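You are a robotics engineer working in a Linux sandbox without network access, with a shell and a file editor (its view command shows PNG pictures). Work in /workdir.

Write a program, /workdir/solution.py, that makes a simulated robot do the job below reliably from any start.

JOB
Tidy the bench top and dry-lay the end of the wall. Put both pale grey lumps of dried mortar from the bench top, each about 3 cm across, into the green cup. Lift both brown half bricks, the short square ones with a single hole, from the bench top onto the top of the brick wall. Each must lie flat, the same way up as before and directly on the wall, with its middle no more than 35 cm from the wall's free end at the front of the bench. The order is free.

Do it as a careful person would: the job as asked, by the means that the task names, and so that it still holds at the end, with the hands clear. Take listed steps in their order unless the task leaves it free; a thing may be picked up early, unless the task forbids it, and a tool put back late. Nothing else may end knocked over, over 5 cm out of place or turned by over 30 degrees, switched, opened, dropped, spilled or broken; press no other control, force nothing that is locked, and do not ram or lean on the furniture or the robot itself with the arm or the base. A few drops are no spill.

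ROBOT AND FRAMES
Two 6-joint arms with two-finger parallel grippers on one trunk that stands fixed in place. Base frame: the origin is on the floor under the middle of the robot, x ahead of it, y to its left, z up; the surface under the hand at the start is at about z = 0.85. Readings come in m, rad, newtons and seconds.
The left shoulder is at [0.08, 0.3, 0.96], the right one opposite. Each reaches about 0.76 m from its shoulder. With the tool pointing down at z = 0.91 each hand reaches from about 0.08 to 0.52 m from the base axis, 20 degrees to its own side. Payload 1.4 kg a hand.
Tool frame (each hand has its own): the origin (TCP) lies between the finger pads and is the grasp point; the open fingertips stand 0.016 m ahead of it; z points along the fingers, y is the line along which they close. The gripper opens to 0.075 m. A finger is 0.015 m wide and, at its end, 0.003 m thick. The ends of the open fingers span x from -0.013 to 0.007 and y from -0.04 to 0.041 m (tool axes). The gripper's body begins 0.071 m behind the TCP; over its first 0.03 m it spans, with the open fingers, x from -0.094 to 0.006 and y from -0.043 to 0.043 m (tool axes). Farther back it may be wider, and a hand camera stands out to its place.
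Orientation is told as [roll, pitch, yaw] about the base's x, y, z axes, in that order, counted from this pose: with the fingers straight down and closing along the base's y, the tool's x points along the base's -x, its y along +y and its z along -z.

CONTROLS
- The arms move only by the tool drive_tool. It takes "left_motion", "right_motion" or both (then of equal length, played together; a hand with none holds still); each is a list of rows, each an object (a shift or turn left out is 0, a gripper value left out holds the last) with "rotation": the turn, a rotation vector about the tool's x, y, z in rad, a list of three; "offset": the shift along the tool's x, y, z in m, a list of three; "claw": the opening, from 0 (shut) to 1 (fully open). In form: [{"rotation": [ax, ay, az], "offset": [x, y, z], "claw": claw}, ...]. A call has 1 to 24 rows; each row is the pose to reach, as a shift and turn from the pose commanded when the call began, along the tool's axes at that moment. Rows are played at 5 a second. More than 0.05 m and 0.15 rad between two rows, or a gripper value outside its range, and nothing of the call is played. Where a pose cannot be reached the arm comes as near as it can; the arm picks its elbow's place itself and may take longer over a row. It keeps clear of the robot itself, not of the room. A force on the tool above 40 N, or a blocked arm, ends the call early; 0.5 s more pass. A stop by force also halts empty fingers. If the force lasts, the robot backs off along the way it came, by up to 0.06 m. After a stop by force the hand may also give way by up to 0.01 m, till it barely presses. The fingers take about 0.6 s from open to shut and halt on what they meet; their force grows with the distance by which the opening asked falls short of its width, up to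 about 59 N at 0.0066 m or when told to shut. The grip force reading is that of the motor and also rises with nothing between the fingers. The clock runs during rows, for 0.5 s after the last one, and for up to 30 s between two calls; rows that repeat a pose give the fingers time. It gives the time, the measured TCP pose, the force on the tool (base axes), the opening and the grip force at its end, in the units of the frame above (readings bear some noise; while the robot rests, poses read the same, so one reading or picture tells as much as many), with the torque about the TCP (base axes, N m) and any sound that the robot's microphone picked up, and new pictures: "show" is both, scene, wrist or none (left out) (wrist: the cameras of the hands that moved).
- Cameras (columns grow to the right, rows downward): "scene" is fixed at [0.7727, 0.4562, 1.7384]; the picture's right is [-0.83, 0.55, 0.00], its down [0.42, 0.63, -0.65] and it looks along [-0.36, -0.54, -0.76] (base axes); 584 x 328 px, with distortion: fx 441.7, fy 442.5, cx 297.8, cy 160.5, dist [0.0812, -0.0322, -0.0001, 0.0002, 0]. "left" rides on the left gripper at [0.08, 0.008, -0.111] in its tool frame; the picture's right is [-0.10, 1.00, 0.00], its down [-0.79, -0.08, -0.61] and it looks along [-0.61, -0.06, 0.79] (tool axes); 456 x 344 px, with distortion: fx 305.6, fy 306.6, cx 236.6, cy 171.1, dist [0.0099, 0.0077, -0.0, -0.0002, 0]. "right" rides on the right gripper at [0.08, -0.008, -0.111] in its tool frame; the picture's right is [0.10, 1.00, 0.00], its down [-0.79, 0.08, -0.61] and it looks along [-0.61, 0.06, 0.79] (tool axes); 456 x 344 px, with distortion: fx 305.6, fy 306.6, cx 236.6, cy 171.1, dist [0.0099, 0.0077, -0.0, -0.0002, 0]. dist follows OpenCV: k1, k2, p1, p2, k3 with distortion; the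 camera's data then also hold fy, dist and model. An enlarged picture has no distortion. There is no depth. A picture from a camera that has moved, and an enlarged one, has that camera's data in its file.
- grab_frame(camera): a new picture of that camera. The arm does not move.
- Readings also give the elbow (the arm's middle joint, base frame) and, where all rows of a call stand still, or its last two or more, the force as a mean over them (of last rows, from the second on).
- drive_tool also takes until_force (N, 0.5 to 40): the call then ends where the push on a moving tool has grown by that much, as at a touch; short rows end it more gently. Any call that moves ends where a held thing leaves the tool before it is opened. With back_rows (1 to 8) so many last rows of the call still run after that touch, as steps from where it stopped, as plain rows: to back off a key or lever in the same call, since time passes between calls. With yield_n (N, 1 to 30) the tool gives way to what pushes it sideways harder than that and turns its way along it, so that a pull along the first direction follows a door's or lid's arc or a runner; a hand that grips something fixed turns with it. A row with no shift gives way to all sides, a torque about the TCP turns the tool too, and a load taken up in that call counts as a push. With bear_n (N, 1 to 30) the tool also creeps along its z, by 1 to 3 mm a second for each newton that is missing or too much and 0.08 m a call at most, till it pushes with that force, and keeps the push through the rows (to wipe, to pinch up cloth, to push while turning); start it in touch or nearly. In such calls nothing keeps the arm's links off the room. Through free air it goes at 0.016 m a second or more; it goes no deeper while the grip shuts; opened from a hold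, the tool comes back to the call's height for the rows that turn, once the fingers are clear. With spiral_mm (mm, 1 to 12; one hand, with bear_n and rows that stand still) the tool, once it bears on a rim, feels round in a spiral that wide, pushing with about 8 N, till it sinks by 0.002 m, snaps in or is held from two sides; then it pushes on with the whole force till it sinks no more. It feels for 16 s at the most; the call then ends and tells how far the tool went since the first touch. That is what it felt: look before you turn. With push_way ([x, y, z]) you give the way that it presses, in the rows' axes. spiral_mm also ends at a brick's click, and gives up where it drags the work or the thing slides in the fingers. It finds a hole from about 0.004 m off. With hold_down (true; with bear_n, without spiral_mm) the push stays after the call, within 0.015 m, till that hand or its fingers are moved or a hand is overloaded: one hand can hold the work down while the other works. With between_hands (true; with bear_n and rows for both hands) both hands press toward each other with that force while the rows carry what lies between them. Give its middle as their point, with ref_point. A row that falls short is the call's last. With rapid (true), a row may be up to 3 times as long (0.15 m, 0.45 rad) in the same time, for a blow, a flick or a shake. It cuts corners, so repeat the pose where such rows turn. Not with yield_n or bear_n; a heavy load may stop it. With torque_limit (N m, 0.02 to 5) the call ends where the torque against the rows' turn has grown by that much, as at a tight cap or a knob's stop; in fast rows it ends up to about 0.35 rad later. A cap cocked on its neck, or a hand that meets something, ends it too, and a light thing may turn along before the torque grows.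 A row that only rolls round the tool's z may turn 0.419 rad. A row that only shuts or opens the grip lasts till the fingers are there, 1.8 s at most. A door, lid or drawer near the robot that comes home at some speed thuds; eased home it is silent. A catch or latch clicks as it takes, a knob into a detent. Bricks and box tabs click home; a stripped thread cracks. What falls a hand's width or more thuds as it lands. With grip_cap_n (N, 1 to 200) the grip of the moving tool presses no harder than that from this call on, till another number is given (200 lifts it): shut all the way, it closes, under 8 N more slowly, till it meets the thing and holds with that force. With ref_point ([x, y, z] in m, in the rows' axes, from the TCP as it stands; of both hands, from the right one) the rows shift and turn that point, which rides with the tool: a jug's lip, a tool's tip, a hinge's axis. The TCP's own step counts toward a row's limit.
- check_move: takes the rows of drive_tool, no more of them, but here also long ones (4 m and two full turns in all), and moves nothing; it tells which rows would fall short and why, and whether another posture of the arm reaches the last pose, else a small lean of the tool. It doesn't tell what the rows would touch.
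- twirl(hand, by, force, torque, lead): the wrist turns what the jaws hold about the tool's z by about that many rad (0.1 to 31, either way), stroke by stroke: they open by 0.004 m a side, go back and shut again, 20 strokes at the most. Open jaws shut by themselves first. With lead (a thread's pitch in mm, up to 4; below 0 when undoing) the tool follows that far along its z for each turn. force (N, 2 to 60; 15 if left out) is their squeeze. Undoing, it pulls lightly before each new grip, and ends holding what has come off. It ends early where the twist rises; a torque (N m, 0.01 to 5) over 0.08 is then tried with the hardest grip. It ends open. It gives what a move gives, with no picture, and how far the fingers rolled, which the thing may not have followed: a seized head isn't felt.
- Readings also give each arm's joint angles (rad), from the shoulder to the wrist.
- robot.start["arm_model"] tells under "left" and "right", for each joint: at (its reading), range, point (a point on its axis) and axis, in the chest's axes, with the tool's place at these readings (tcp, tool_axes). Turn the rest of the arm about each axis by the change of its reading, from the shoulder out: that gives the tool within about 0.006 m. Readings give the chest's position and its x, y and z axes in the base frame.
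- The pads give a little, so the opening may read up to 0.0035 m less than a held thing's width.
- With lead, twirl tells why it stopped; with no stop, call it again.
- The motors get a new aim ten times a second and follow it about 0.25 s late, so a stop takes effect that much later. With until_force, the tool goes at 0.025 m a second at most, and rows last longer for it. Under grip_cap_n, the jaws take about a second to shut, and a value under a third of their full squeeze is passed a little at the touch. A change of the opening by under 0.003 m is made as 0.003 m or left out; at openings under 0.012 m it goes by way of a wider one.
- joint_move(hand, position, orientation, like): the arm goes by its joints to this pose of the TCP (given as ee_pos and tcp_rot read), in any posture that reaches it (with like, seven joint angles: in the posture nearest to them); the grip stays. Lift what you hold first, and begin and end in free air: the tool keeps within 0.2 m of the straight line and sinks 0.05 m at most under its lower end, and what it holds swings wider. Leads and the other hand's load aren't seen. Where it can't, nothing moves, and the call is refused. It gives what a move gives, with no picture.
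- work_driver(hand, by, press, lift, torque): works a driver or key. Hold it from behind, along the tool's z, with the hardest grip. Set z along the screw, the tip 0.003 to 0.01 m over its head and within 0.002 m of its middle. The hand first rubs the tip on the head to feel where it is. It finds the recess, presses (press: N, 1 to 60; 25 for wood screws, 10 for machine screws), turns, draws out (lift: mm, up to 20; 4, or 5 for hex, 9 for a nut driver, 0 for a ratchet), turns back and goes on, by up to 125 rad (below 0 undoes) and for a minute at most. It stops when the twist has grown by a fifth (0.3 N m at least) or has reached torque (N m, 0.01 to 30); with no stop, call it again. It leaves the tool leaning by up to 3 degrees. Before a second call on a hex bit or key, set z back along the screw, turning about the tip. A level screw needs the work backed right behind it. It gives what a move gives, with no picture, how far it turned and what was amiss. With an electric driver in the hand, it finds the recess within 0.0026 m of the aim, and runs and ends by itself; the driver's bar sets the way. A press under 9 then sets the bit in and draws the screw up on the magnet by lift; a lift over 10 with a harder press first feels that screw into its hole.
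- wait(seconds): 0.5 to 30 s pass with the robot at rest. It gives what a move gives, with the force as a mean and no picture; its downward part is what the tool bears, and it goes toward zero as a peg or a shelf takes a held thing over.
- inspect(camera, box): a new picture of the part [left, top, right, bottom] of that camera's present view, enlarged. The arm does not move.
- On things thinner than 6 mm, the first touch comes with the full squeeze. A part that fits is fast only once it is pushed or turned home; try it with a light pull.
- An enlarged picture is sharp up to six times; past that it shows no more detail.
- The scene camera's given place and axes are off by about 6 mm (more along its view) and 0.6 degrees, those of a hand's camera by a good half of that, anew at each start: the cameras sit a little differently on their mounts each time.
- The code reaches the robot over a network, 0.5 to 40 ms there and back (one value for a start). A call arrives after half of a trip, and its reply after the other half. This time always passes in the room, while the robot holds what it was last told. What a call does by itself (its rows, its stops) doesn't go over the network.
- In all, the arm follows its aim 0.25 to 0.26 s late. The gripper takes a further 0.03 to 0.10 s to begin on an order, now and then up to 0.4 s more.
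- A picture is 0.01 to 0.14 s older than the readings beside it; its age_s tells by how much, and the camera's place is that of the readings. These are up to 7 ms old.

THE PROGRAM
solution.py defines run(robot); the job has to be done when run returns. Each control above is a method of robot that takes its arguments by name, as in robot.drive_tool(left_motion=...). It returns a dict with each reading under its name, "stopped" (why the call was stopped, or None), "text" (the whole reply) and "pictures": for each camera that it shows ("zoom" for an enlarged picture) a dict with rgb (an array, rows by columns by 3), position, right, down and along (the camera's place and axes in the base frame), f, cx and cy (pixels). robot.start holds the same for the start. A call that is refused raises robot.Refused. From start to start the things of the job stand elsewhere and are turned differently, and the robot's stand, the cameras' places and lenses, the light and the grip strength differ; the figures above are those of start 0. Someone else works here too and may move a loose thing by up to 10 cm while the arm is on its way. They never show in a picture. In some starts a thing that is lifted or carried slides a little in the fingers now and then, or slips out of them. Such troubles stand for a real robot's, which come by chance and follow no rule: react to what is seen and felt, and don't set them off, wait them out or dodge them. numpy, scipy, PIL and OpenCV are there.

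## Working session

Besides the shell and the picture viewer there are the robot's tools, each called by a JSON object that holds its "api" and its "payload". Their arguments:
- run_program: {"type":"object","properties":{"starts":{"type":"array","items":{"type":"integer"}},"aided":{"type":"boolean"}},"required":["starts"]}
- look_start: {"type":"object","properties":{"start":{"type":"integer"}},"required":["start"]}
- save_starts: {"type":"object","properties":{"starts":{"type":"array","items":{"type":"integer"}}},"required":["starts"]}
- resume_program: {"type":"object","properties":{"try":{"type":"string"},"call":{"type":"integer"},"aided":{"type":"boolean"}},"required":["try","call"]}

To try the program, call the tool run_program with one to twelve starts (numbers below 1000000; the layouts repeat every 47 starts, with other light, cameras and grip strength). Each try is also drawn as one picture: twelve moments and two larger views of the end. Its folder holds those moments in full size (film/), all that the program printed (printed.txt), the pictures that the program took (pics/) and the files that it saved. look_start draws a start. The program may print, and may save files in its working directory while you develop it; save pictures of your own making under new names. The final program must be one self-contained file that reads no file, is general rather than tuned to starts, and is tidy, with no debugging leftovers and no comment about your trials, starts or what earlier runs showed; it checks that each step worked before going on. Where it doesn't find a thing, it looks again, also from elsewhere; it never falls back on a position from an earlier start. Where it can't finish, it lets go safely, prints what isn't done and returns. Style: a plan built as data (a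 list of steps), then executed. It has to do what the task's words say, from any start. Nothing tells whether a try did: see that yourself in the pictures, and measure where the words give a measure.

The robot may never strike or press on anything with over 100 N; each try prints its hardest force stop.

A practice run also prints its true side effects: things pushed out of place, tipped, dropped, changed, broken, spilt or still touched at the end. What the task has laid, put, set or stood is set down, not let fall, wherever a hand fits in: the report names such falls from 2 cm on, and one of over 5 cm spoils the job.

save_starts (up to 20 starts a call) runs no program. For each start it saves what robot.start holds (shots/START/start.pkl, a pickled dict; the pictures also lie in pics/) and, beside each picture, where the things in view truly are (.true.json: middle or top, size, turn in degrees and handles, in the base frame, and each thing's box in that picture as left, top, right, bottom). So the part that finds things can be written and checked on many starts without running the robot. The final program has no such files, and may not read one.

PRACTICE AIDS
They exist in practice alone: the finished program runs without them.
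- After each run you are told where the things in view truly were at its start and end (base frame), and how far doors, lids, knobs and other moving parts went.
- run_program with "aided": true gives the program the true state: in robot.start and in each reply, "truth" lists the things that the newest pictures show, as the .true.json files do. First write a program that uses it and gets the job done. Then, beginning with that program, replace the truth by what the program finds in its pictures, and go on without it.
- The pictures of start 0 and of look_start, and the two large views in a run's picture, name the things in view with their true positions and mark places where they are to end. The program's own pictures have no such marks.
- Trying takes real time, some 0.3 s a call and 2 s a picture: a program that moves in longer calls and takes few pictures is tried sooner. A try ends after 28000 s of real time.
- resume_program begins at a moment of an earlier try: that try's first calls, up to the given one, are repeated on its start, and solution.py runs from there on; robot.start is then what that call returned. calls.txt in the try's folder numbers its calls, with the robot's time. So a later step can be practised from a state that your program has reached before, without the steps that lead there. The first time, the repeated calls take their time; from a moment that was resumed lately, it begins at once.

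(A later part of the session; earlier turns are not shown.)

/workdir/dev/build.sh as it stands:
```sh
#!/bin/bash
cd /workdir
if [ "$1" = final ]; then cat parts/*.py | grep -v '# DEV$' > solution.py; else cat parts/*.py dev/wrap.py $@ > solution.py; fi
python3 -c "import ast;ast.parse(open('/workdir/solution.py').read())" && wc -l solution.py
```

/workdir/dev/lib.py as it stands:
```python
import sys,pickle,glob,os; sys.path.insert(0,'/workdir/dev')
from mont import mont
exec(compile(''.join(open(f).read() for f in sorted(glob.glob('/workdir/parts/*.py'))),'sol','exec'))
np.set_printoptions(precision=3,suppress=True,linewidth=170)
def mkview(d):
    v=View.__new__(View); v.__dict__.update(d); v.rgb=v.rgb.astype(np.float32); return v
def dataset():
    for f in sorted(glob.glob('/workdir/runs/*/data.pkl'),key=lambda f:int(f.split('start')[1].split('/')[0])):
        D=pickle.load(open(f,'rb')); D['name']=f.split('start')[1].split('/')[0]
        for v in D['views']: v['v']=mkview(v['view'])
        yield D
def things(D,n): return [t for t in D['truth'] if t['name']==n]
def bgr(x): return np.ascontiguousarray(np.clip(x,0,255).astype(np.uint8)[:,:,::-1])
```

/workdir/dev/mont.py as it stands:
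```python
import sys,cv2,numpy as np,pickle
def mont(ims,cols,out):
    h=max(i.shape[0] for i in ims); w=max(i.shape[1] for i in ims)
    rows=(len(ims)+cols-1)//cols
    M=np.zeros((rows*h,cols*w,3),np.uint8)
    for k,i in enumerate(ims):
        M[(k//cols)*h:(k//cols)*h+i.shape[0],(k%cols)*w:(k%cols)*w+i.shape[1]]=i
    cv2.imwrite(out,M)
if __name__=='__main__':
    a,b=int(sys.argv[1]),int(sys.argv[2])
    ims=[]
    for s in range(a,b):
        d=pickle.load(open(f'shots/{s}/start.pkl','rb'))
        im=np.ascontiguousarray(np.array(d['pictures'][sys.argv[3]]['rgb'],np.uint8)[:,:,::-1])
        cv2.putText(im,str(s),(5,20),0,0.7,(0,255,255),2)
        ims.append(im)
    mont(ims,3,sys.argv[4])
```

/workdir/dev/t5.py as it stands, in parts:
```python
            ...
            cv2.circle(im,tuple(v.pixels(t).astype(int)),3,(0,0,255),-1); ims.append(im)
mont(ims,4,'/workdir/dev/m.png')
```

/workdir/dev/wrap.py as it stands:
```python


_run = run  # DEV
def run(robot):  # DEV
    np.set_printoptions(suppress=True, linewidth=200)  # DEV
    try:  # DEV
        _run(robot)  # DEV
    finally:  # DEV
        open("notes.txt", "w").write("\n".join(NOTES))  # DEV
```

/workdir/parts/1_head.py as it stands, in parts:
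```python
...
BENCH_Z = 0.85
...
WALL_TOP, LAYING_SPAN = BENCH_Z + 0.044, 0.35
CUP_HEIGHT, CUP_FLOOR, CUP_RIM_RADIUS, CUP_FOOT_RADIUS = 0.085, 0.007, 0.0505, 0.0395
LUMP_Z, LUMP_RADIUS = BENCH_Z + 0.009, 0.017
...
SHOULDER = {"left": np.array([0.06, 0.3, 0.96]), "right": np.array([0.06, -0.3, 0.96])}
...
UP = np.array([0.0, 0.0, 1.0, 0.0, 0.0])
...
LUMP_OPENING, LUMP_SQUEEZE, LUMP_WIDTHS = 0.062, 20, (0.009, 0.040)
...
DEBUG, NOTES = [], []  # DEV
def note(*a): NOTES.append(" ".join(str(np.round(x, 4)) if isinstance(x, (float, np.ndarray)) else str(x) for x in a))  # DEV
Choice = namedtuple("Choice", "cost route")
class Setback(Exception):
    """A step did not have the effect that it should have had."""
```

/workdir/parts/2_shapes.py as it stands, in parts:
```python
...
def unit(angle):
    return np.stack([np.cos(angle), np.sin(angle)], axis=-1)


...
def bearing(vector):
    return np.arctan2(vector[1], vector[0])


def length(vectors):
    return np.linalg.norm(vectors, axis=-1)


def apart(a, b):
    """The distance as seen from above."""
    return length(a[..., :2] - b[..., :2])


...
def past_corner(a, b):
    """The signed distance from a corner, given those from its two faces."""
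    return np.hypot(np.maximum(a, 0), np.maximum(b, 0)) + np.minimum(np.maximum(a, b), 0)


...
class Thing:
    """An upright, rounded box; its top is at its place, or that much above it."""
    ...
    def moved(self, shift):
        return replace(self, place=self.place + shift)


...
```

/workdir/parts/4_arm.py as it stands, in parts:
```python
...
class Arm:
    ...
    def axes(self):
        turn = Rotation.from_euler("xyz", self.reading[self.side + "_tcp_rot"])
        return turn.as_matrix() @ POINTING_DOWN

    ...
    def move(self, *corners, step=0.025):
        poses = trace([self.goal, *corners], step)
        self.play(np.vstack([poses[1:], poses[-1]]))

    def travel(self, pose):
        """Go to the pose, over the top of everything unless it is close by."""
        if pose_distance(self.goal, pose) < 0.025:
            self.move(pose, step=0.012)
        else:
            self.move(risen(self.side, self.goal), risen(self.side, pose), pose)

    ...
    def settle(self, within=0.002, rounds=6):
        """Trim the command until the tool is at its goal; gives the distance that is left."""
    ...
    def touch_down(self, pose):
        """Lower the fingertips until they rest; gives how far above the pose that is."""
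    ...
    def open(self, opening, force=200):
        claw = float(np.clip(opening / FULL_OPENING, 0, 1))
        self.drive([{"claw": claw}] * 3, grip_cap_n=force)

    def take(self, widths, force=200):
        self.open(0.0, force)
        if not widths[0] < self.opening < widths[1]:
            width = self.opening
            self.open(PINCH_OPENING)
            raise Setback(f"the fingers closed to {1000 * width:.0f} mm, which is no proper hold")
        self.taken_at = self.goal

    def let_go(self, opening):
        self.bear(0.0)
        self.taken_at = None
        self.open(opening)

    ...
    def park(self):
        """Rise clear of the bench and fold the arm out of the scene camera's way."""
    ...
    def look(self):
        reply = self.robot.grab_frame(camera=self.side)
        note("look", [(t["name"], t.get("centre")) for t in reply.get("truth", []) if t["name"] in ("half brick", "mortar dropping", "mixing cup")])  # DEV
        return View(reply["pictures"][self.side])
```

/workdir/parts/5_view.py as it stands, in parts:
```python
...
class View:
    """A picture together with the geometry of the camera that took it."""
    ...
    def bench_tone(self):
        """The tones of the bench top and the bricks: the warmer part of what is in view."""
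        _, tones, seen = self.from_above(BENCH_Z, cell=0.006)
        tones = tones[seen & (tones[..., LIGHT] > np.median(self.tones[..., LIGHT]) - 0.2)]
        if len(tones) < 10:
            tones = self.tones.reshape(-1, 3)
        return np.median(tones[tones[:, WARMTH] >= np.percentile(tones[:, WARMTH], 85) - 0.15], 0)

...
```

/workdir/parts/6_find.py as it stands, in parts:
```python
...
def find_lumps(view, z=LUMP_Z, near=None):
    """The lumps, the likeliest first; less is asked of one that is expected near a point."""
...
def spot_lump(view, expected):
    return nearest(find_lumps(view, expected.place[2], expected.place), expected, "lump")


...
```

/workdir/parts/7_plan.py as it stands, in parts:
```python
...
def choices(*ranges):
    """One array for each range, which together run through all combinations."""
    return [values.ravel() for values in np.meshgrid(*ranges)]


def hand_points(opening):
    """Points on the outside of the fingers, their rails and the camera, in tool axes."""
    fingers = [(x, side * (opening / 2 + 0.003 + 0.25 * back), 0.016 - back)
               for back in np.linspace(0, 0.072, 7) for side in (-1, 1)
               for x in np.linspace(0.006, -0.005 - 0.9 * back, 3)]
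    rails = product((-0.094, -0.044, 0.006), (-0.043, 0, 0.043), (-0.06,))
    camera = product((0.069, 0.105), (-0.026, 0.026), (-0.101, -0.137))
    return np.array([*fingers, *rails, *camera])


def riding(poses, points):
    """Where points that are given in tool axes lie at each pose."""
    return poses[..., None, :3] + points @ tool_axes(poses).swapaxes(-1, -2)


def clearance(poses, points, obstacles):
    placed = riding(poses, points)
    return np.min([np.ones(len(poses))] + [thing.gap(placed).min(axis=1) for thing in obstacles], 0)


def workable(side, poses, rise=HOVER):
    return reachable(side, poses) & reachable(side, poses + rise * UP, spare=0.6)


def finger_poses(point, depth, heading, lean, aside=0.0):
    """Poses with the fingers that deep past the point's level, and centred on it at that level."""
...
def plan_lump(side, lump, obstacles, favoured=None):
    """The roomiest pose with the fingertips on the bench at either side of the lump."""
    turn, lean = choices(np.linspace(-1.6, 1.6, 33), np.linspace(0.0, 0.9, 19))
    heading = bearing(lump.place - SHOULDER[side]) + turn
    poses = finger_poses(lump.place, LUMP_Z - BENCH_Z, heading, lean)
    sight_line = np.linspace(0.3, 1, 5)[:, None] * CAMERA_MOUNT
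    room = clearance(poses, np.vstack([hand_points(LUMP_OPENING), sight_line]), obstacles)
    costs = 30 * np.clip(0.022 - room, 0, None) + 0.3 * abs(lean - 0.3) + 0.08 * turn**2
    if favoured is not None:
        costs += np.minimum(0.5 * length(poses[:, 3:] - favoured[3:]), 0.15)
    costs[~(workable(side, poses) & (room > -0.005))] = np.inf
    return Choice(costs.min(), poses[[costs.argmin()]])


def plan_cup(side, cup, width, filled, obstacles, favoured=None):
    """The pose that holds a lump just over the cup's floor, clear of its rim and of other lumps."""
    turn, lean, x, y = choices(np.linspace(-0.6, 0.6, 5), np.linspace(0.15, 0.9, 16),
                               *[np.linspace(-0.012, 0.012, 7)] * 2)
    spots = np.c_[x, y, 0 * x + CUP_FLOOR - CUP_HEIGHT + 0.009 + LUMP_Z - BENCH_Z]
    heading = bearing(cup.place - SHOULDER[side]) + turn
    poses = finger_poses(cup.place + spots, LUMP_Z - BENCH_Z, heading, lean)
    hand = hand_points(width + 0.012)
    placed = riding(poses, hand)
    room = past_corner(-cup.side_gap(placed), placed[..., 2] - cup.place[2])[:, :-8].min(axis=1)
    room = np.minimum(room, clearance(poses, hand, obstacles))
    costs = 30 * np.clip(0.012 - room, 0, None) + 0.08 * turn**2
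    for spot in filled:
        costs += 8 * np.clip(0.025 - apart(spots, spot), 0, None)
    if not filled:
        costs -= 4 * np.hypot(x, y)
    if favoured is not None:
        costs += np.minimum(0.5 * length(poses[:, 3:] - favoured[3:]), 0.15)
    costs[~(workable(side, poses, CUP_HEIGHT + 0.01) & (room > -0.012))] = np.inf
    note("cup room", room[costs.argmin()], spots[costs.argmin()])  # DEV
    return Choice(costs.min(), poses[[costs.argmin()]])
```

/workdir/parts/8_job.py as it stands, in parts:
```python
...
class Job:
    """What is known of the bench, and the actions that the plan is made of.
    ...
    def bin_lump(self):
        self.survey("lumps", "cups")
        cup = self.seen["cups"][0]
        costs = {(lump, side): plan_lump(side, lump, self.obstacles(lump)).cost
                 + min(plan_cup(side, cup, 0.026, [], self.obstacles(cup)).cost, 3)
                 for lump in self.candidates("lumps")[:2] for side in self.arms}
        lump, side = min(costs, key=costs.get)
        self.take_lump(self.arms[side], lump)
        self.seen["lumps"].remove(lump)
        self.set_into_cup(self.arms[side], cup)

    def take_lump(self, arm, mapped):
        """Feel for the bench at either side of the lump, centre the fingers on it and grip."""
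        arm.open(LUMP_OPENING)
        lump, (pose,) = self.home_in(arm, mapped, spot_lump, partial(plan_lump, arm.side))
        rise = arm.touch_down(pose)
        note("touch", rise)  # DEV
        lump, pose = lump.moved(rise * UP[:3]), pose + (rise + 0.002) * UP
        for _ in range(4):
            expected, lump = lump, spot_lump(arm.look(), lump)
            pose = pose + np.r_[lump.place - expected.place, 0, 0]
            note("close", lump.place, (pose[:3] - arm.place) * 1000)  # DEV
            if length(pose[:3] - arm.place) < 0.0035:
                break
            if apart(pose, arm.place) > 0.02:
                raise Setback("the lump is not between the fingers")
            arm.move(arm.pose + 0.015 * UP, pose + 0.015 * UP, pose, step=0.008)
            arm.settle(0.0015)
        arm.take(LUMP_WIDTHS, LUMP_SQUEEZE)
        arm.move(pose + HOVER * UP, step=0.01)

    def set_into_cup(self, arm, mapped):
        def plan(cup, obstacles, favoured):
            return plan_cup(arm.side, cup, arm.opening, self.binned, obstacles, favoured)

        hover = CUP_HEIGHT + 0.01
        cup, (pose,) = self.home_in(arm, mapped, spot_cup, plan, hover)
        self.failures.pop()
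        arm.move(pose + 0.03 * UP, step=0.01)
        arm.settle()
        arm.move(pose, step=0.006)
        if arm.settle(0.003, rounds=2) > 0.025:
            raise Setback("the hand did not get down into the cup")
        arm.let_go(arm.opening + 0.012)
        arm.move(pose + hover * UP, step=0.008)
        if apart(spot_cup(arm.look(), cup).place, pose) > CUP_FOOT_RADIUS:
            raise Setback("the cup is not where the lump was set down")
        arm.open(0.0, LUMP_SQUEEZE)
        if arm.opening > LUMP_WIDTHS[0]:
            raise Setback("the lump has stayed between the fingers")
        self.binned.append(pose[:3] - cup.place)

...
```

{"api": "run_program", "payload": {"starts": [1,10], "aided": true}}

```text
start 1: the program ran to its end; ended at 390 s after 164 calls; force stops 0; side effects: none; picture: runs/012_start1/film.png
truly, at the start (base frame, m): mortar dropping middle [0.332, 0.078, 0.86], turned 121.0 degrees; mixing cup middle [0.42, 0.222, 0.893], turned 170.0 degrees; mortar dropping middle [0.444, 0.038, 0.858], turned 65.0 degrees; half brick middle [0.46, -0.254, 0.878], turned -74.0 degrees; brick wall top top [0.5, -0.441, 0.894], turned -90.0 degrees; half brick middle [0.421, -0.085, 0.878], turned -90.0 degrees; mortared block middle [0.625, 0.285, 0.887], turned -88.0 degrees; face brick middle [0.625, 0.54, 0.878], turned -94.0 degrees; concrete block middle [0.625, 0.03, 0.878], turned -87.0 degrees; brick trowel middle [0.836, 0.066, 0.883], turned -22.0 degrees
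truly, at the end (base frame, m): mortar dropping middle [0.332, 0.078, 0.86], turned 121.0 degrees; mixing cup middle [0.399, 0.2, 0.893], turned -174.0 degrees; mortar dropping middle [0.444, 0.038, 0.858], turned 65.0 degrees; half brick middle [0.46, -0.254, 0.878], turned -74.0 degrees; brick wall top top [0.5, -0.441, 0.894], turned -90.0 degrees; half brick middle [0.421, -0.085, 0.878], turned -90.0 degrees; mortared block middle [0.625, 0.285, 0.887], turned -88.0 degrees; concrete block middle [0.625, 0.03, 0.878], turned -87.0 degrees; face brick middle [0.625, 0.54, 0.878], turned -94.0 degrees
lean 0.0 rim 0.938 | 30+0: 50 | 24+1: 41 | 18+3: 32 | 12+6: 28 | 6+9: 25
lean 0.15 rim 0.938 | 30-0: 54 | 24-1: 45 | 18+1: 38 | 12+1: 28 | 6+4: 25
lean 0.3 rim 0.938 | 30-2: 53 | 24-1: 46 | 18-1: 37 | 12+0: 30 | 6-1: 23
lean 0.45 rim 0.938 | 30-1: 52 | 24-2: 42 | 18-0: 38 | 12+0: 32 | 6+0: 26
lean 0.6 rim 0.938 | 30+1: 50 | 24+2: 42 | 18-0: 34 | 12+0: 30 | 6-0: 26
lean 0.75 rim 0.938 | 30-2: 33 | 24-0: 31 | 18-1: 30 | 12+3: 29 | 6+5: 26

start 10: the program ran to its end; ended at 415 s after 176 calls; force stops 0; side effects: none; picture: runs/012_start10/film.png
truly, at the start (base frame, m): mortar dropping middle [0.412, -0.026, 0.86], turned 149.0 degrees; mixing cup middle [0.424, 0.192, 0.893], turned 2.0 degrees; mortar dropping middle [0.46, -0.032, 0.858], turned -91.0 degrees; half brick middle [0.433, -0.297, 0.878], turned 5.0 degrees; brick wall top top [0.5, -0.491, 0.894], turned -90.0 degrees; half brick middle [0.44, -0.14, 0.878], turned 4.0 degrees; mortared block middle [0.665, 0.197, 0.887], turned -88.0 degrees; concrete block middle [0.665, -0.058, 0.878], turned -87.0 degrees
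truly, at the end (base frame, m): mortar dropping middle [0.412, -0.026, 0.86], turned 149.0 degrees; mixing cup middle [0.402, 0.164, 0.893], turned 31.0 degrees; mortar dropping middle [0.46, -0.032, 0.858], turned -91.0 degrees; half brick middle [0.433, -0.297, 0.878], turned 5.0 degrees; brick wall top top [0.5, -0.491, 0.894], turned -90.0 degrees; half brick middle [0.44, -0.14, 0.878], turned 4.0 degrees; mortared block middle [0.665, 0.197, 0.887], turned -88.0 degrees; concrete block middle [0.665, -0.058, 0.878], turned -87.0 degrees; face brick middle [0.665, 0.452, 0.878], turned -94.0 degrees
lean 0.0 rim 0.936 | 30+4: 52 | 24+3: 42 | 18+5: 35 | 12+7: 29 | 6+9: 23
lean 0.15 rim 0.937 | 30+0: 53 | 24+0: 45 | 18+0: 35 | 12+1: 27 | 6+4: 24
lean 0.3 rim 0.936 | 30-1: 51 | 24-1: 45 | 18-0: 39 | 12+1: 31 | 6-1: 22
lean 0.45 rim 0.936 | 30-1: 51 | 24-2: 44 | 18-1: 36 | 12+0: 32 | 6-2: 24
lean 0.6 rim 0.936 | 30+2: 50 | 24+2: 43 | 18-0: 35 | 12-1: 31 | 6+0: 27
lean 0.75 rim 0.936 | 30-1: 33 | 24-1: 31 | 18-2: 30 | 12-1: 29 | 6+5: 28
```

```bash
cd /workdir && cat > dev/fit_hand.py <<'EOF'
exec(open('/workdir/dev/lib.py').read())
import re
data=[]
for f in glob.glob('/workdir/runs/012_*/printed.txt'):
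    for l in open(f):
        if l.startswith('lean'):
            for a,b,c in re.findall(r'(\d+)([+-]\d+): (\d+)',l): data.append((float(l.split()[1]),(int(a)+int(b))/1e3,int(c)/1e3))
def pts(o,p):
    return np.array([(x,s*(o/2+0.003+t*back),0.016-back) for back in np.linspace(0,0.075,26) for s in(-1,1) for x,t in((0.006,p[3]),(0.0,p[0]),(-0.005-p[4]*back,p[1]))])
def room(d,p):
    lean,up,o=d; P=finger_poses(np.array([0,0,CUP_FLOOR+up+0.009]),0.009,0,np.array([lean])); Q=riding(P,pts(o,p))[0]
    cx=np.linspace(-0.04,0.04,161)[:,None]; r=np.hypot(Q[:,0]-cx,Q[:,1]); h=Q[:,2]-CUP_HEIGHT
    R=past_corner(p[2]+0.13*np.minimum(h,0)-r,h).min(1); return R.max(),cx[R.argmax(),0]
f=least_squares(lambda p:np.r_[[room(d,p)[0] for d in data],(p[2]-0.047)*2,(p[4]-0.9)*0.01,(p[3]-0.2)*0.003],[0.33,0.15,0.047,0.2,0.9],x_scale=[1,1,0.05,1,1],diff_step=1e-2); print(f.x)
for p in (f.x,[0.33,0.25,0.047,0.33,0.9],[0.33,0.33,0.047,0.33,0.9]):
    print((np.array([room(d,p)[0] for d in data[:30]]).reshape(6,5)*1e3).round(1))
print((np.array([room(d,f.x)[1] for d in data[:30]]).reshape(6,5)*1e3).round(0))
EOF
python3 dev/fit_hand.py
```

```text
[0.362 0.224 0.047 0.2   0.962]
[[-0.5  0.   0.6  1.   0.4]
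 [-0.9 -0.3  0.4  1.2  1.2]
 [-0.2  0.1 -0.   0.9  0.6]
 [-0.5 -0.   0.8  0.   0. ]
 [ 0.2  0.8  0.3 -1.5 -0.6]
 [ 3.2  1.1 -1.5 -1.7 -1.3]]
[[-1.2 -0.2 -0.2  0.4 -0. ]
 [-1.6 -1.  -0.3  0.7  0.4]
 [-0.7 -0.5 -0.5  0.5 -0.1]
 [-0.9 -1.  -0.3 -1.1 -0.3]
 [-0.7 -0.3 -0.6 -1.7 -1.1]
 [ 1.5 -0.3 -1.9 -2.2 -1.7]]
[[-2.  -1.6 -1.  -1.2 -0.7]
 [-2.5 -1.8 -1.1 -0.3 -0.8]
 [-1.6 -1.2 -1.6 -0.6 -1. ]
 [-1.6 -1.8 -1.1 -1.3 -1.3]
 [-1.2 -0.8 -1.3 -2.4 -1.8]
 [ 1.5 -0.3 -1.9 -2.2 -1.7]]
[[ 14.  16.  20.  22.  25.]
 [  6.   8.  11.  12.  13.]
 [ -2.  -2.  -1.  -1.   1.]
 [-10. -11. -10. -11. -10.]
 [-18. -18. -20. -22. -22.]
 [-25. -27. -29. -29. -29.]]
```

```bash
cd /workdir && python3 - <<'EOF'
p='/workdir/parts/7_plan.py'; s=open(p).read()
a=s.index('    fingers = [(x, side'); b=s.index('    rails =')
s=s[:a]+'''    fingers = [(x, side * (opening / 2 + 0.003 + taper * back), 0.016 - back)
               for back in np.linspace(0, 0.075, 13) for side in (-1, 1)
               for x, taper in np.linspace((0.006, 0.33), (-0.005 - 0.9 * back, 0.25), 3)]
'''+s[b:]
s=s.replace('''0.3 * abs(lean - 0.3) + 0.08 * turn**2
''','''0.3 * abs(lean - 0.3) + 0.04 * turn**2
    costs += 0.25 * np.sin(heading - lump.yaw)**2
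''')
a=s.index('def plan_cup')
s=s[:a]+'''def plan_cup(side, cup, width, obstacles, favoured=None):
    """The pose that holds a lump as near to the cup's floor as the hand fits in."""
    turn, lean, ahead, height = choices(np.linspace(-0.8, 0.8, 5), np.linspace(0.25, 0.9, 14),
                                        np.linspace(-0.003, 0.018, 8), np.linspace(0.008, 0.04, 17))
    heading = bearing(cup.place - SHOULDER[side]) + turn
    spots = cup.place + np.c_[ahead[:, None] * unit(heading), height + CUP_FLOOR - CUP_HEIGHT]
    poses = finger_poses(spots + [0, 0, LUMP_Z - BENCH_Z], LUMP_Z - BENCH_Z, heading, lean)
    hand = hand_points(width + 0.006)
    placed = riding(poses, hand[hand[:, 0] < 0.01]) - cup.place
    bore = CUP_BORE_RADIUS + placed[..., 2].clip(max=0) * (CUP_RIM_RADIUS - CUP_FOOT_RADIUS) / CUP_HEIGHT
    room = past_corner(bore - length(placed[..., :2]), placed[..., 2]).min(axis=1)
    room = np.minimum(room, clearance(poses, hand, obstacles) - 0.005)
    costs = 100 * np.clip(0.003 - room, 0, None) + 10 * height + 0.1 * lean + 0.08 * turn**2
    if favoured is not None:
        costs += np.minimum(0.5 * length(poses[:, 3:] - favoured[3:]), 0.15)
    costs[~(workable(side, poses, CUP_HEIGHT) & (room > 0))] = np.inf
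    note("cup room", room[costs.argmin()], height[costs.argmin()], ahead[costs.argmin()])  # DEV
    return Choice(costs.min(), poses[[costs.argmin()]])


'''
open(p,'w').write(s)
p='/workdir/parts/1_head.py'; s=open(p).read()
s=s.replace('CUP_HEIGHT, CUP_FLOOR, CUP_RIM_RADIUS, CUP_FOOT_RADIUS = 0.085, 0.007, 0.0505, 0.0395','CUP_HEIGHT, CUP_FLOOR = 0.085, 0.007\nCUP_RIM_RADIUS, CUP_BORE_RADIUS, CUP_FOOT_RADIUS = 0.0505, 0.047, 0.0395')
open(p,'w').write(s)
p='/workdir/parts/8_job.py'; s=open(p).read()
s=s.replace('plan_cup(side, cup, 0.026, [], self','plan_cup(side, cup, 0.026, self').replace('arm.opening, self.binned, obstacles','arm.opening, obstacles')
a=s.index('        rise = arm.touch_down(pose)'); b=s.index('        arm.take(LUMP_WIDTHS')
s=s[:a]+'''        self.grip_lump(arm, lump, pose)

    def grip_lump(self, arm, lump, pose):
        for tolerance in (0.002, 0.003, 0.004, 0.02):
            rise = arm.touch_down(pose)
            expected, lump = lump, spot_lump(arm.look(), lump.moved(rise * UP[:3]))
            pose = pose + np.r_[lump.place - expected.place, 0, 0]
            note("close", rise, lump.place, (pose[:3] - arm.place) * 1000)  # DEV
            if apart(pose, arm.place) > 0.02:
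                raise Setback("the lump is not between the fingers")
            if apart(pose, arm.place) < tolerance:
                break
            arm.move(arm.pose + 0.014 * UP, pose + 0.014 * UP, step=0.008)
            arm.settle()
        arm.move(arm.goal - 0.005 * UP)
'''+s[b:]
s=s.replace('''        arm.let_go(arm.opening + 0.012)
''','''        width = arm.opening
        for rise in (0.0, 0.012):
            arm.move(pose + rise * UP)
            arm.let_go(width + 0.008)
            arm.open(arm.opening - 0.0035)
''').replace('hover = CUP_HEIGHT + 0.01','hover = CUP_HEIGHT')
open(p,'w').write(s)
EOF
cat > dev/exp_grip.py <<'EOF'

def _run(robot):
    import pickle
    T=robot.start['truth']; job=Job(robot); L=job.arms['left']; L.park(); job.arms['right'].park()
    rng=np.random.default_rng(int(robot.start['left_ee_pos'][0]*1e4)); R=[]
    for size in (0.027,0.034):
      t=[t for t in T if t['name']=='mortar dropping' and t['size'][0]==size][0]; home=np.r_[t['centre'][:2],LUMP_Z]; home[0]=max(home[0],0.36)
      def truth(): return [u for u in robot.grab_frame(camera='left')['truth'] if u['name']=='mortar dropping' and apart(np.array(u['centre']),L.place)<0.045][0]
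      for k in range(14 if size<0.03 else 8):
        lump=Thing(np.r_[t['centre'][:2],LUMP_Z],radius=0.017); az=bearing(home-SHOULDER['left'])
        lean=rng.choice([0.15,0.35,0.6]); h=az+rng.uniform(-0.7,0.7); fw=rng.choice([-0.004,0,0.004])
        pose=finger_poses(lump.place+np.r_[fw*unit(h),0],0.009,h,np.array([lean]))[0]
        res=''; w=0
        try:
            L.open(LUMP_OPENING); L.move(L.goal+max(0,0.9-L.goal[2])*UP,pose+0.04*UP) if k else L.travel(pose+0.04*UP)
            job.grip_lump(L,lump,pose); w=L.opening; u=truth(); loc=(np.array(u['centre'])-L.place)@L.axes
            res=f"ok w{w*1e3:.0f} at {(loc*1e3).round()} tilt {u['tilt']}"
            p2=finger_poses(home,0.009,az+rng.uniform(-0.7,0.7),np.array([lean]))[0]; p2[2]=L.taken_at[2]+0.012
            L.move(p2+0.02*UP,p2,step=0.015); L.let_go(LUMP_OPENING)
        except Setback as e:
            res='FAIL '+str(e)[-50:]; L.taken_at=None
        print(f"{size} rel {(np.degrees(h)-t['yaw']+90)%180-90:.0f} tilt0 {t['tilt']} lean {lean} fw {fw} {res}",file=open('grip.txt','a'))
        L.open(LUMP_OPENING); L.move(L.goal+0.03*UP)
        try: t=truth()
        except IndexError: break
      L.park()
EOF
dev/build.sh dev/exp_grip.py
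```

```text
1186 solution.py
```

{"api": "run_program", "payload": {"starts": [1,14,19], "aided": true}}

```text
start 1: the program ran to its end; ended at 496 s after 443 calls; force stops 0; side effects: none; picture: runs/013_start1/film.png
truly, at the start (base frame, m): mortar dropping middle [0.332, 0.078, 0.86], turned 121.0 degrees; mixing cup middle [0.42, 0.222, 0.893], turned 170.0 degrees; mortar dropping middle [0.444, 0.038, 0.858], turned 65.0 degrees; half brick middle [0.46, -0.254, 0.878], turned -74.0 degrees; brick wall top top [0.5, -0.441, 0.894], turned -90.0 degrees; half brick middle [0.421, -0.085, 0.878], turned -90.0 degrees; mortared block middle [0.625, 0.285, 0.887], turned -88.0 degrees; face brick middle [0.625, 0.54, 0.878], turned -94.0 degrees; concrete block middle [0.625, 0.03, 0.878], turned -87.0 degrees; brick trowel middle [0.836, 0.066, 0.883], turned -22.0 degrees
truly, at the end (base frame, m): mortar dropping middle [0.358, 0.087, 0.86], turned 171.0 degrees; mixing cup middle [0.42, 0.222, 0.893], turned 170.0 degrees; mortar dropping middle [0.44, 0.038, 0.856], turned 19.0 degrees; half brick middle [0.46, -0.254, 0.878], turned -74.0 degrees; brick wall top top [0.5, -0.441, 0.894], turned -90.0 degrees; half brick middle [0.421, -0.085, 0.878], turned -90.0 degrees

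start 14: the program ran to its end; ended at 499 s after 427 calls; force stops 0; side effects: none; picture: runs/013_start14/film.png
truly, at the start (base frame, m): mortar dropping middle [0.379, 0.116, 0.86], turned -99.0 degrees; mixing cup middle [0.555, 0.288, 0.893], turned 79.0 degrees; mortar dropping middle [0.456, 0.028, 0.858], turned -141.0 degrees; half brick middle [0.466, -0.231, 0.878], turned -173.0 degrees; brick wall top top [0.5, -0.441, 0.894], turned -90.0 degrees; half brick middle [0.521, -0.083, 0.878], turned -7.0 degrees; mortared block middle [0.709, 0.285, 0.887], turned -88.0 degrees; face brick middle [0.709, 0.54, 0.878], turned -94.0 degrees; concrete block middle [0.709, 0.03, 0.878], turned -87.0 degrees
truly, at the end (base frame, m): mortar dropping middle [0.39, 0.121, 0.86], turned -130.0 degrees; mixing cup middle [0.555, 0.288, 0.893], turned 79.0 degrees; mortar dropping middle [0.511, 0.028, 0.856], turned 80.0 degrees; half brick middle [0.466, -0.231, 0.878], turned -173.0 degrees; brick wall top top [0.5, -0.441, 0.894], turned -90.0 degrees; half brick middle [0.521, -0.083, 0.878], turned -7.0 degrees

start 19: the program ran to its end; ended at 413 s after 378 calls; force stops 0; side effects: none; picture: runs/013_start19/film.png
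truly, at the start (base frame, m): mortar dropping middle [0.449, -0.006, 0.86], turned 86.0 degrees; mixing cup middle [0.511, 0.281, 0.893], turned 102.0 degrees; mortar dropping middle [0.492, 0.14, 0.858], turned -88.0 degrees; half brick middle [0.505, -0.197, 0.878], turned -74.0 degrees; brick wall top top [0.5, -0.391, 0.894], turned -90.0 degrees; half brick middle [0.553, -0.037, 0.878], turned 27.0 degrees; mortared block middle [0.718, 0.335, 0.887], turned -88.0 degrees; concrete block middle [0.718, 0.08, 0.878], turned -87.0 degrees
truly, at the end (base frame, m): mortar dropping middle [0.452, -0.011, 0.86], turned 127.0 degrees; mixing cup middle [0.511, 0.281, 0.893], turned 102.0 degrees; mortar dropping middle [0.517, 0.122, 0.858], turned 31.0 degrees; half brick middle [0.505, -0.197, 0.878], turned -74.0 degrees; brick wall top top [0.5, -0.391, 0.894], turned -90.0 degrees; half brick middle [0.553, -0.037, 0.878], turned 27.0 degrees
```

```bash
cd /workdir; tail -n 30 runs/013_*/grip.txt
```

```text
==> runs/013_start1/grip.txt <==
0.027 rel 71 tilt0 0 lean 0.35 fw 0.0 FAIL the hand's camera does not show the lump
0.027 rel 68 tilt0 0 lean 0.35 fw 0.004 FAIL the hand's camera does not show the lump
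0.027 rel 57 tilt0 0 lean 0.15 fw -0.004 FAIL the hand's camera does not show the lump
0.027 rel -61 tilt0 0 lean 0.15 fw -0.004 ok w21 at [-8.  9. 11.] tilt 2
0.027 rel -52 tilt0 0 lean 0.35 fw 0.004 FAIL the hand's camera does not show the lump
0.027 rel -29 tilt0 0 lean 0.6 fw -0.004 FAIL the hand's camera does not show the lump
0.027 rel -16 tilt0 0 lean 0.15 fw 0.0 ok w20 at [1. 7. 8.] tilt 12
0.027 rel -13 tilt0 0 lean 0.35 fw -0.004 FAIL the hand's camera does not show the lump
0.027 rel -26 tilt0 0 lean 0.15 fw 0.0 ok w22 at [-1.  5.  9.] tilt 6
0.027 rel 83 tilt0 110 lean 0.15 fw 0.004 FAIL the hand's camera does not show the lump
0.027 rel -68 tilt0 110 lean 0.6 fw 0.0 FAIL the hand's camera does not show the lump
0.027 rel -79 tilt0 110 lean 0.6 fw -0.004 FAIL the hand's camera does not show the lump
0.027 rel 68 tilt0 110 lean 0.6 fw 0.004 FAIL the hand's camera does not show the lump
0.027 rel -62 tilt0 110 lean 0.35 fw 0.004 ok w22 at [ 3.  4. 13.] tilt 106
0.034 rel 59 tilt0 0 lean 0.35 fw 0.004 FAIL the lump is not between the fingers
0.034 rel -1 tilt0 0 lean 0.35 fw -0.004 FAIL the hand's camera does not show the lump
0.034 rel 21 tilt0 0 lean 0.15 fw -0.004 ok w22 at [-3.  6. 15.] tilt 21
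0.034 rel 8 tilt0 0 lean 0.6 fw -0.004 FAIL the lump is not between the fingers
0.034 rel -22 tilt0 0 lean 0.15 fw 0.004 ok w24 at [8. 7. 7.] tilt 2
0.034 rel -64 tilt0 0 lean 0.35 fw 0.0 ok w26 at [ 7.  7. 13.] tilt 12
0.034 rel -6 tilt0 0 lean 0.35 fw -0.004 FAIL the hand's camera does not show the lump
0.034 rel -15 tilt0 0 lean 0.35 fw 0.004 ok w23 at [6. 8. 9.] tilt 4

==> runs/013_start14/grip.txt <==
0.027 rel -49 tilt0 0 lean 0.15 fw 0.0 FAIL the hand's camera does not show the lump
0.027 rel -74 tilt0 0 lean 0.6 fw 0.0 FAIL the hand's camera does not show the lump
0.027 rel -88 tilt0 0 lean 0.6 fw 0.0 FAIL the hand's camera does not show the lump
0.027 rel -84 tilt0 0 lean 0.15 fw -0.004 FAIL he fingers closed to 0 mm, which is no proper hold
0.027 rel 77 tilt0 0 lean 0.6 fw -0.004 FAIL the hand's camera does not show the lump
0.027 rel -67 tilt0 0 lean 0.6 fw 0.004 FAIL the hand's camera does not show the lump
0.027 rel -84 tilt0 0 lean 0.35 fw 0.0 ok w24 at [-1.  9. 16.] tilt 2
0.027 rel 68 tilt0 0 lean 0.15 fw 0.004 ok w26 at [ 8.  6. 11.] tilt 1
0.027 rel 62 tilt0 0 lean 0.6 fw -0.004 FAIL the hand's camera does not show the lump
0.027 rel 6 tilt0 0 lean 0.35 fw 0.0 ok w18 at [ 0.  6. 15.] tilt 3
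0.027 rel -15 tilt0 0 lean 0.35 fw 0.0 ok w20 at [-2.  8. 16.] tilt 2
0.027 rel -5 tilt0 0 lean 0.6 fw 0.0 FAIL the hand's camera does not show the lump
0.027 rel 42 tilt0 0 lean 0.35 fw -0.004 FAIL e tool; the commanded pose is now the measured one
0.034 rel 37 tilt0 0 lean 0.35 fw -0.004 ok w24 at [-4.  7. 13.] tilt 2
0.034 rel -82 tilt0 0 lean 0.15 fw 0.004 ok w27 at [-9.  9. 12.] tilt 9
0.034 rel -75 tilt0 0 lean 0.15 fw 0.0 ok w30 at [-2.  8.  9.] tilt 4
0.034 rel 53 tilt0 0 lean 0.35 fw 0.004 ok w25 at [ 6.  6. 10.] tilt 2
0.034 rel 90 tilt0 0 lean 0.6 fw 0.004 FAIL the hand's camera does not show the lump
0.034 rel 88 tilt0 0 lean 0.15 fw -0.004 ok w27 at [-8. 10. 12.] tilt 11
0.034 rel -52 tilt0 0 lean 0.35 fw -0.004 FAIL the hand's camera does not show the lump
0.034 rel 66 tilt0 0 lean 0.6 fw 0.0 FAIL the hand's camera does not show the lump

==> runs/013_start19/grip.txt <==
0.027 rel 67 tilt0 0 lean 0.35 fw 0.0 FAIL the hand's camera does not show the lump
0.027 rel -79 tilt0 0 lean 0.35 fw -0.004 FAIL the hand's camera does not show the lump
0.027 rel 79 tilt0 0 lean 0.6 fw -0.004 FAIL the hand's camera does not show the lump
0.027 rel -73 tilt0 0 lean 0.6 fw -0.004 FAIL the hand's camera does not show the lump
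0.027 rel -79 tilt0 0 lean 0.6 fw -0.004 FAIL the hand's camera does not show the lump
0.027 rel 79 tilt0 0 lean 0.6 fw 0.0 FAIL the hand's camera does not show the lump
0.027 rel 38 tilt0 0 lean 0.35 fw 0.0 FAIL the hand's camera does not show the lump
0.027 rel 66 tilt0 0 lean 0.6 fw -0.004 FAIL the hand's camera does not show the lump
0.027 rel 47 tilt0 0 lean 0.6 fw 0.004 FAIL the hand's camera does not show the lump
0.027 rel 33 tilt0 0 lean 0.6 fw -0.004 FAIL the hand's camera does not show the lump
0.027 rel 75 tilt0 0 lean 0.35 fw 0.004 ok w27 at [-5. -3.  8.] tilt 4
0.027 rel 80 tilt0 0 lean 0.35 fw 0.0 FAIL the hand's camera does not show the lump
0.027 rel 66 tilt0 0 lean 0.6 fw 0.0 FAIL the hand's camera does not show the lump
0.027 rel 50 tilt0 0 lean 0.15 fw 0.004 FAIL e tool; the commanded pose is now the measured one
0.034 rel 72 tilt0 0 lean 0.15 fw -0.004 FAIL e tool; the commanded pose is now the measured one
0.034 rel 25 tilt0 0 lean 0.35 fw 0.004 ok w22 at [-8. -7. 11.] tilt 10
0.034 rel -3 tilt0 0 lean 0.15 fw -0.004 FAIL the hand's camera does not show the lump
0.034 rel 26 tilt0 0 lean 0.6 fw -0.004 FAIL the hand's camera does not show the lump
0.034 rel 41 tilt0 0 lean 0.6 fw -0.004 FAIL the hand's camera does not show the lump
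0.034 rel 2 tilt0 0 lean 0.15 fw -0.004 FAIL the hand's camera does not show the lump
0.034 rel 6 tilt0 0 lean 0.35 fw -0.004 FAIL the hand's camera does not show the lump
0.034 rel -1 tilt0 0 lean 0.15 fw 0.004 FAIL the hand's camera does not show the lump
```

```bash
cd /workdir && ls runs/013_start19/pics | sed -n 8,14p; cat runs/013_start19/pics/$(ls runs/013_start19/pics | grep 'left.json' | sed -n 3p); cat >> dev/lib.py <<'EOF'
import json
def picview(f):
    d=json.load(open(f[:-4]+'.json')); d=d.get('camera',d) if isinstance(d.get('camera'),dict) else d; d['rgb']=cv2.imread(f)[:,:,::-1]; return View(d)
def tool_of(v,side='left'):
    s=1 if side=='left' else -1
    C=np.array([[-0.10*s,1,0],[-0.79,-0.08*s,-0.61],[-0.61,-0.06*s,0.79]]); R=v.axes.T@C
    return v.eye-R@[0.08,0.008*s,-0.111],R
EOF
cat > dev/t7.py <<'EOF'
exec(open('/workdir/dev/lib.py').read())
import collections
ims=[];cnt=collections.Counter()
for f in sorted(glob.glob('/workdir/runs/013_*/pics/*left.png')):
    v=picview(f); p,R=tool_of(v)
    if p[2]>0.882 or '000_' in f: continue
    e=p+R@[-0.002,0,0.008]; DEBUG.clear(); Ls=[l for l in find_lumps(v,e[2],e) if apart(l.place,e)<0.02]
    if Ls: cnt['ok']+=1; continue
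    S=[s for q,s in DEBUG if apart(q,e)<0.025]
    why=' '.join(f"{k[:6]}{x:.2f}" for k,x in max(S,key=lambda s:min(s.values())).items() if x<0.56) if S else 'nocand'; cnt[why[:6]]+=1
    im=bgr(v.rgb)[40:240,130:340].copy(); cv2.putText(im,why,(2,12),0,0.4,(0,255,255),1); cv2.putText(im,str(v.bench_tone.round(2)),(2,192),0,0.4,(0,255,255),1); ims.append(im)
print(cnt); mont(ims[::2],8,'/workdir/dev/m.png')
EOF
python3 dev/t7.py
```

```text
017_left.png
020_left.json
020_left.png
031_left.json
031_left.png
034_left.json
034_left.png
{"position": [0.3819, 0.1924, 0.9502], "right": [0.4446, 0.8952, 0.0325], "down": [0.4845, -0.2708, 0.8318], "along": [0.7534, -0.3541, -0.554], "f": 305.6, "cx": 236.6, "cy": 171.1, "fy": 306.6, "dist": [0.0099, 0.0077, -0.0, -0.0002, 0], "model": "radial", "age_s": 0.039}Counter({'ok': 72, 'nocand': 30, 'bright': 25, 'paler ': 8, 'shaded': 2, '': 1, 'size-0': 1, 'greyer': 1})
```

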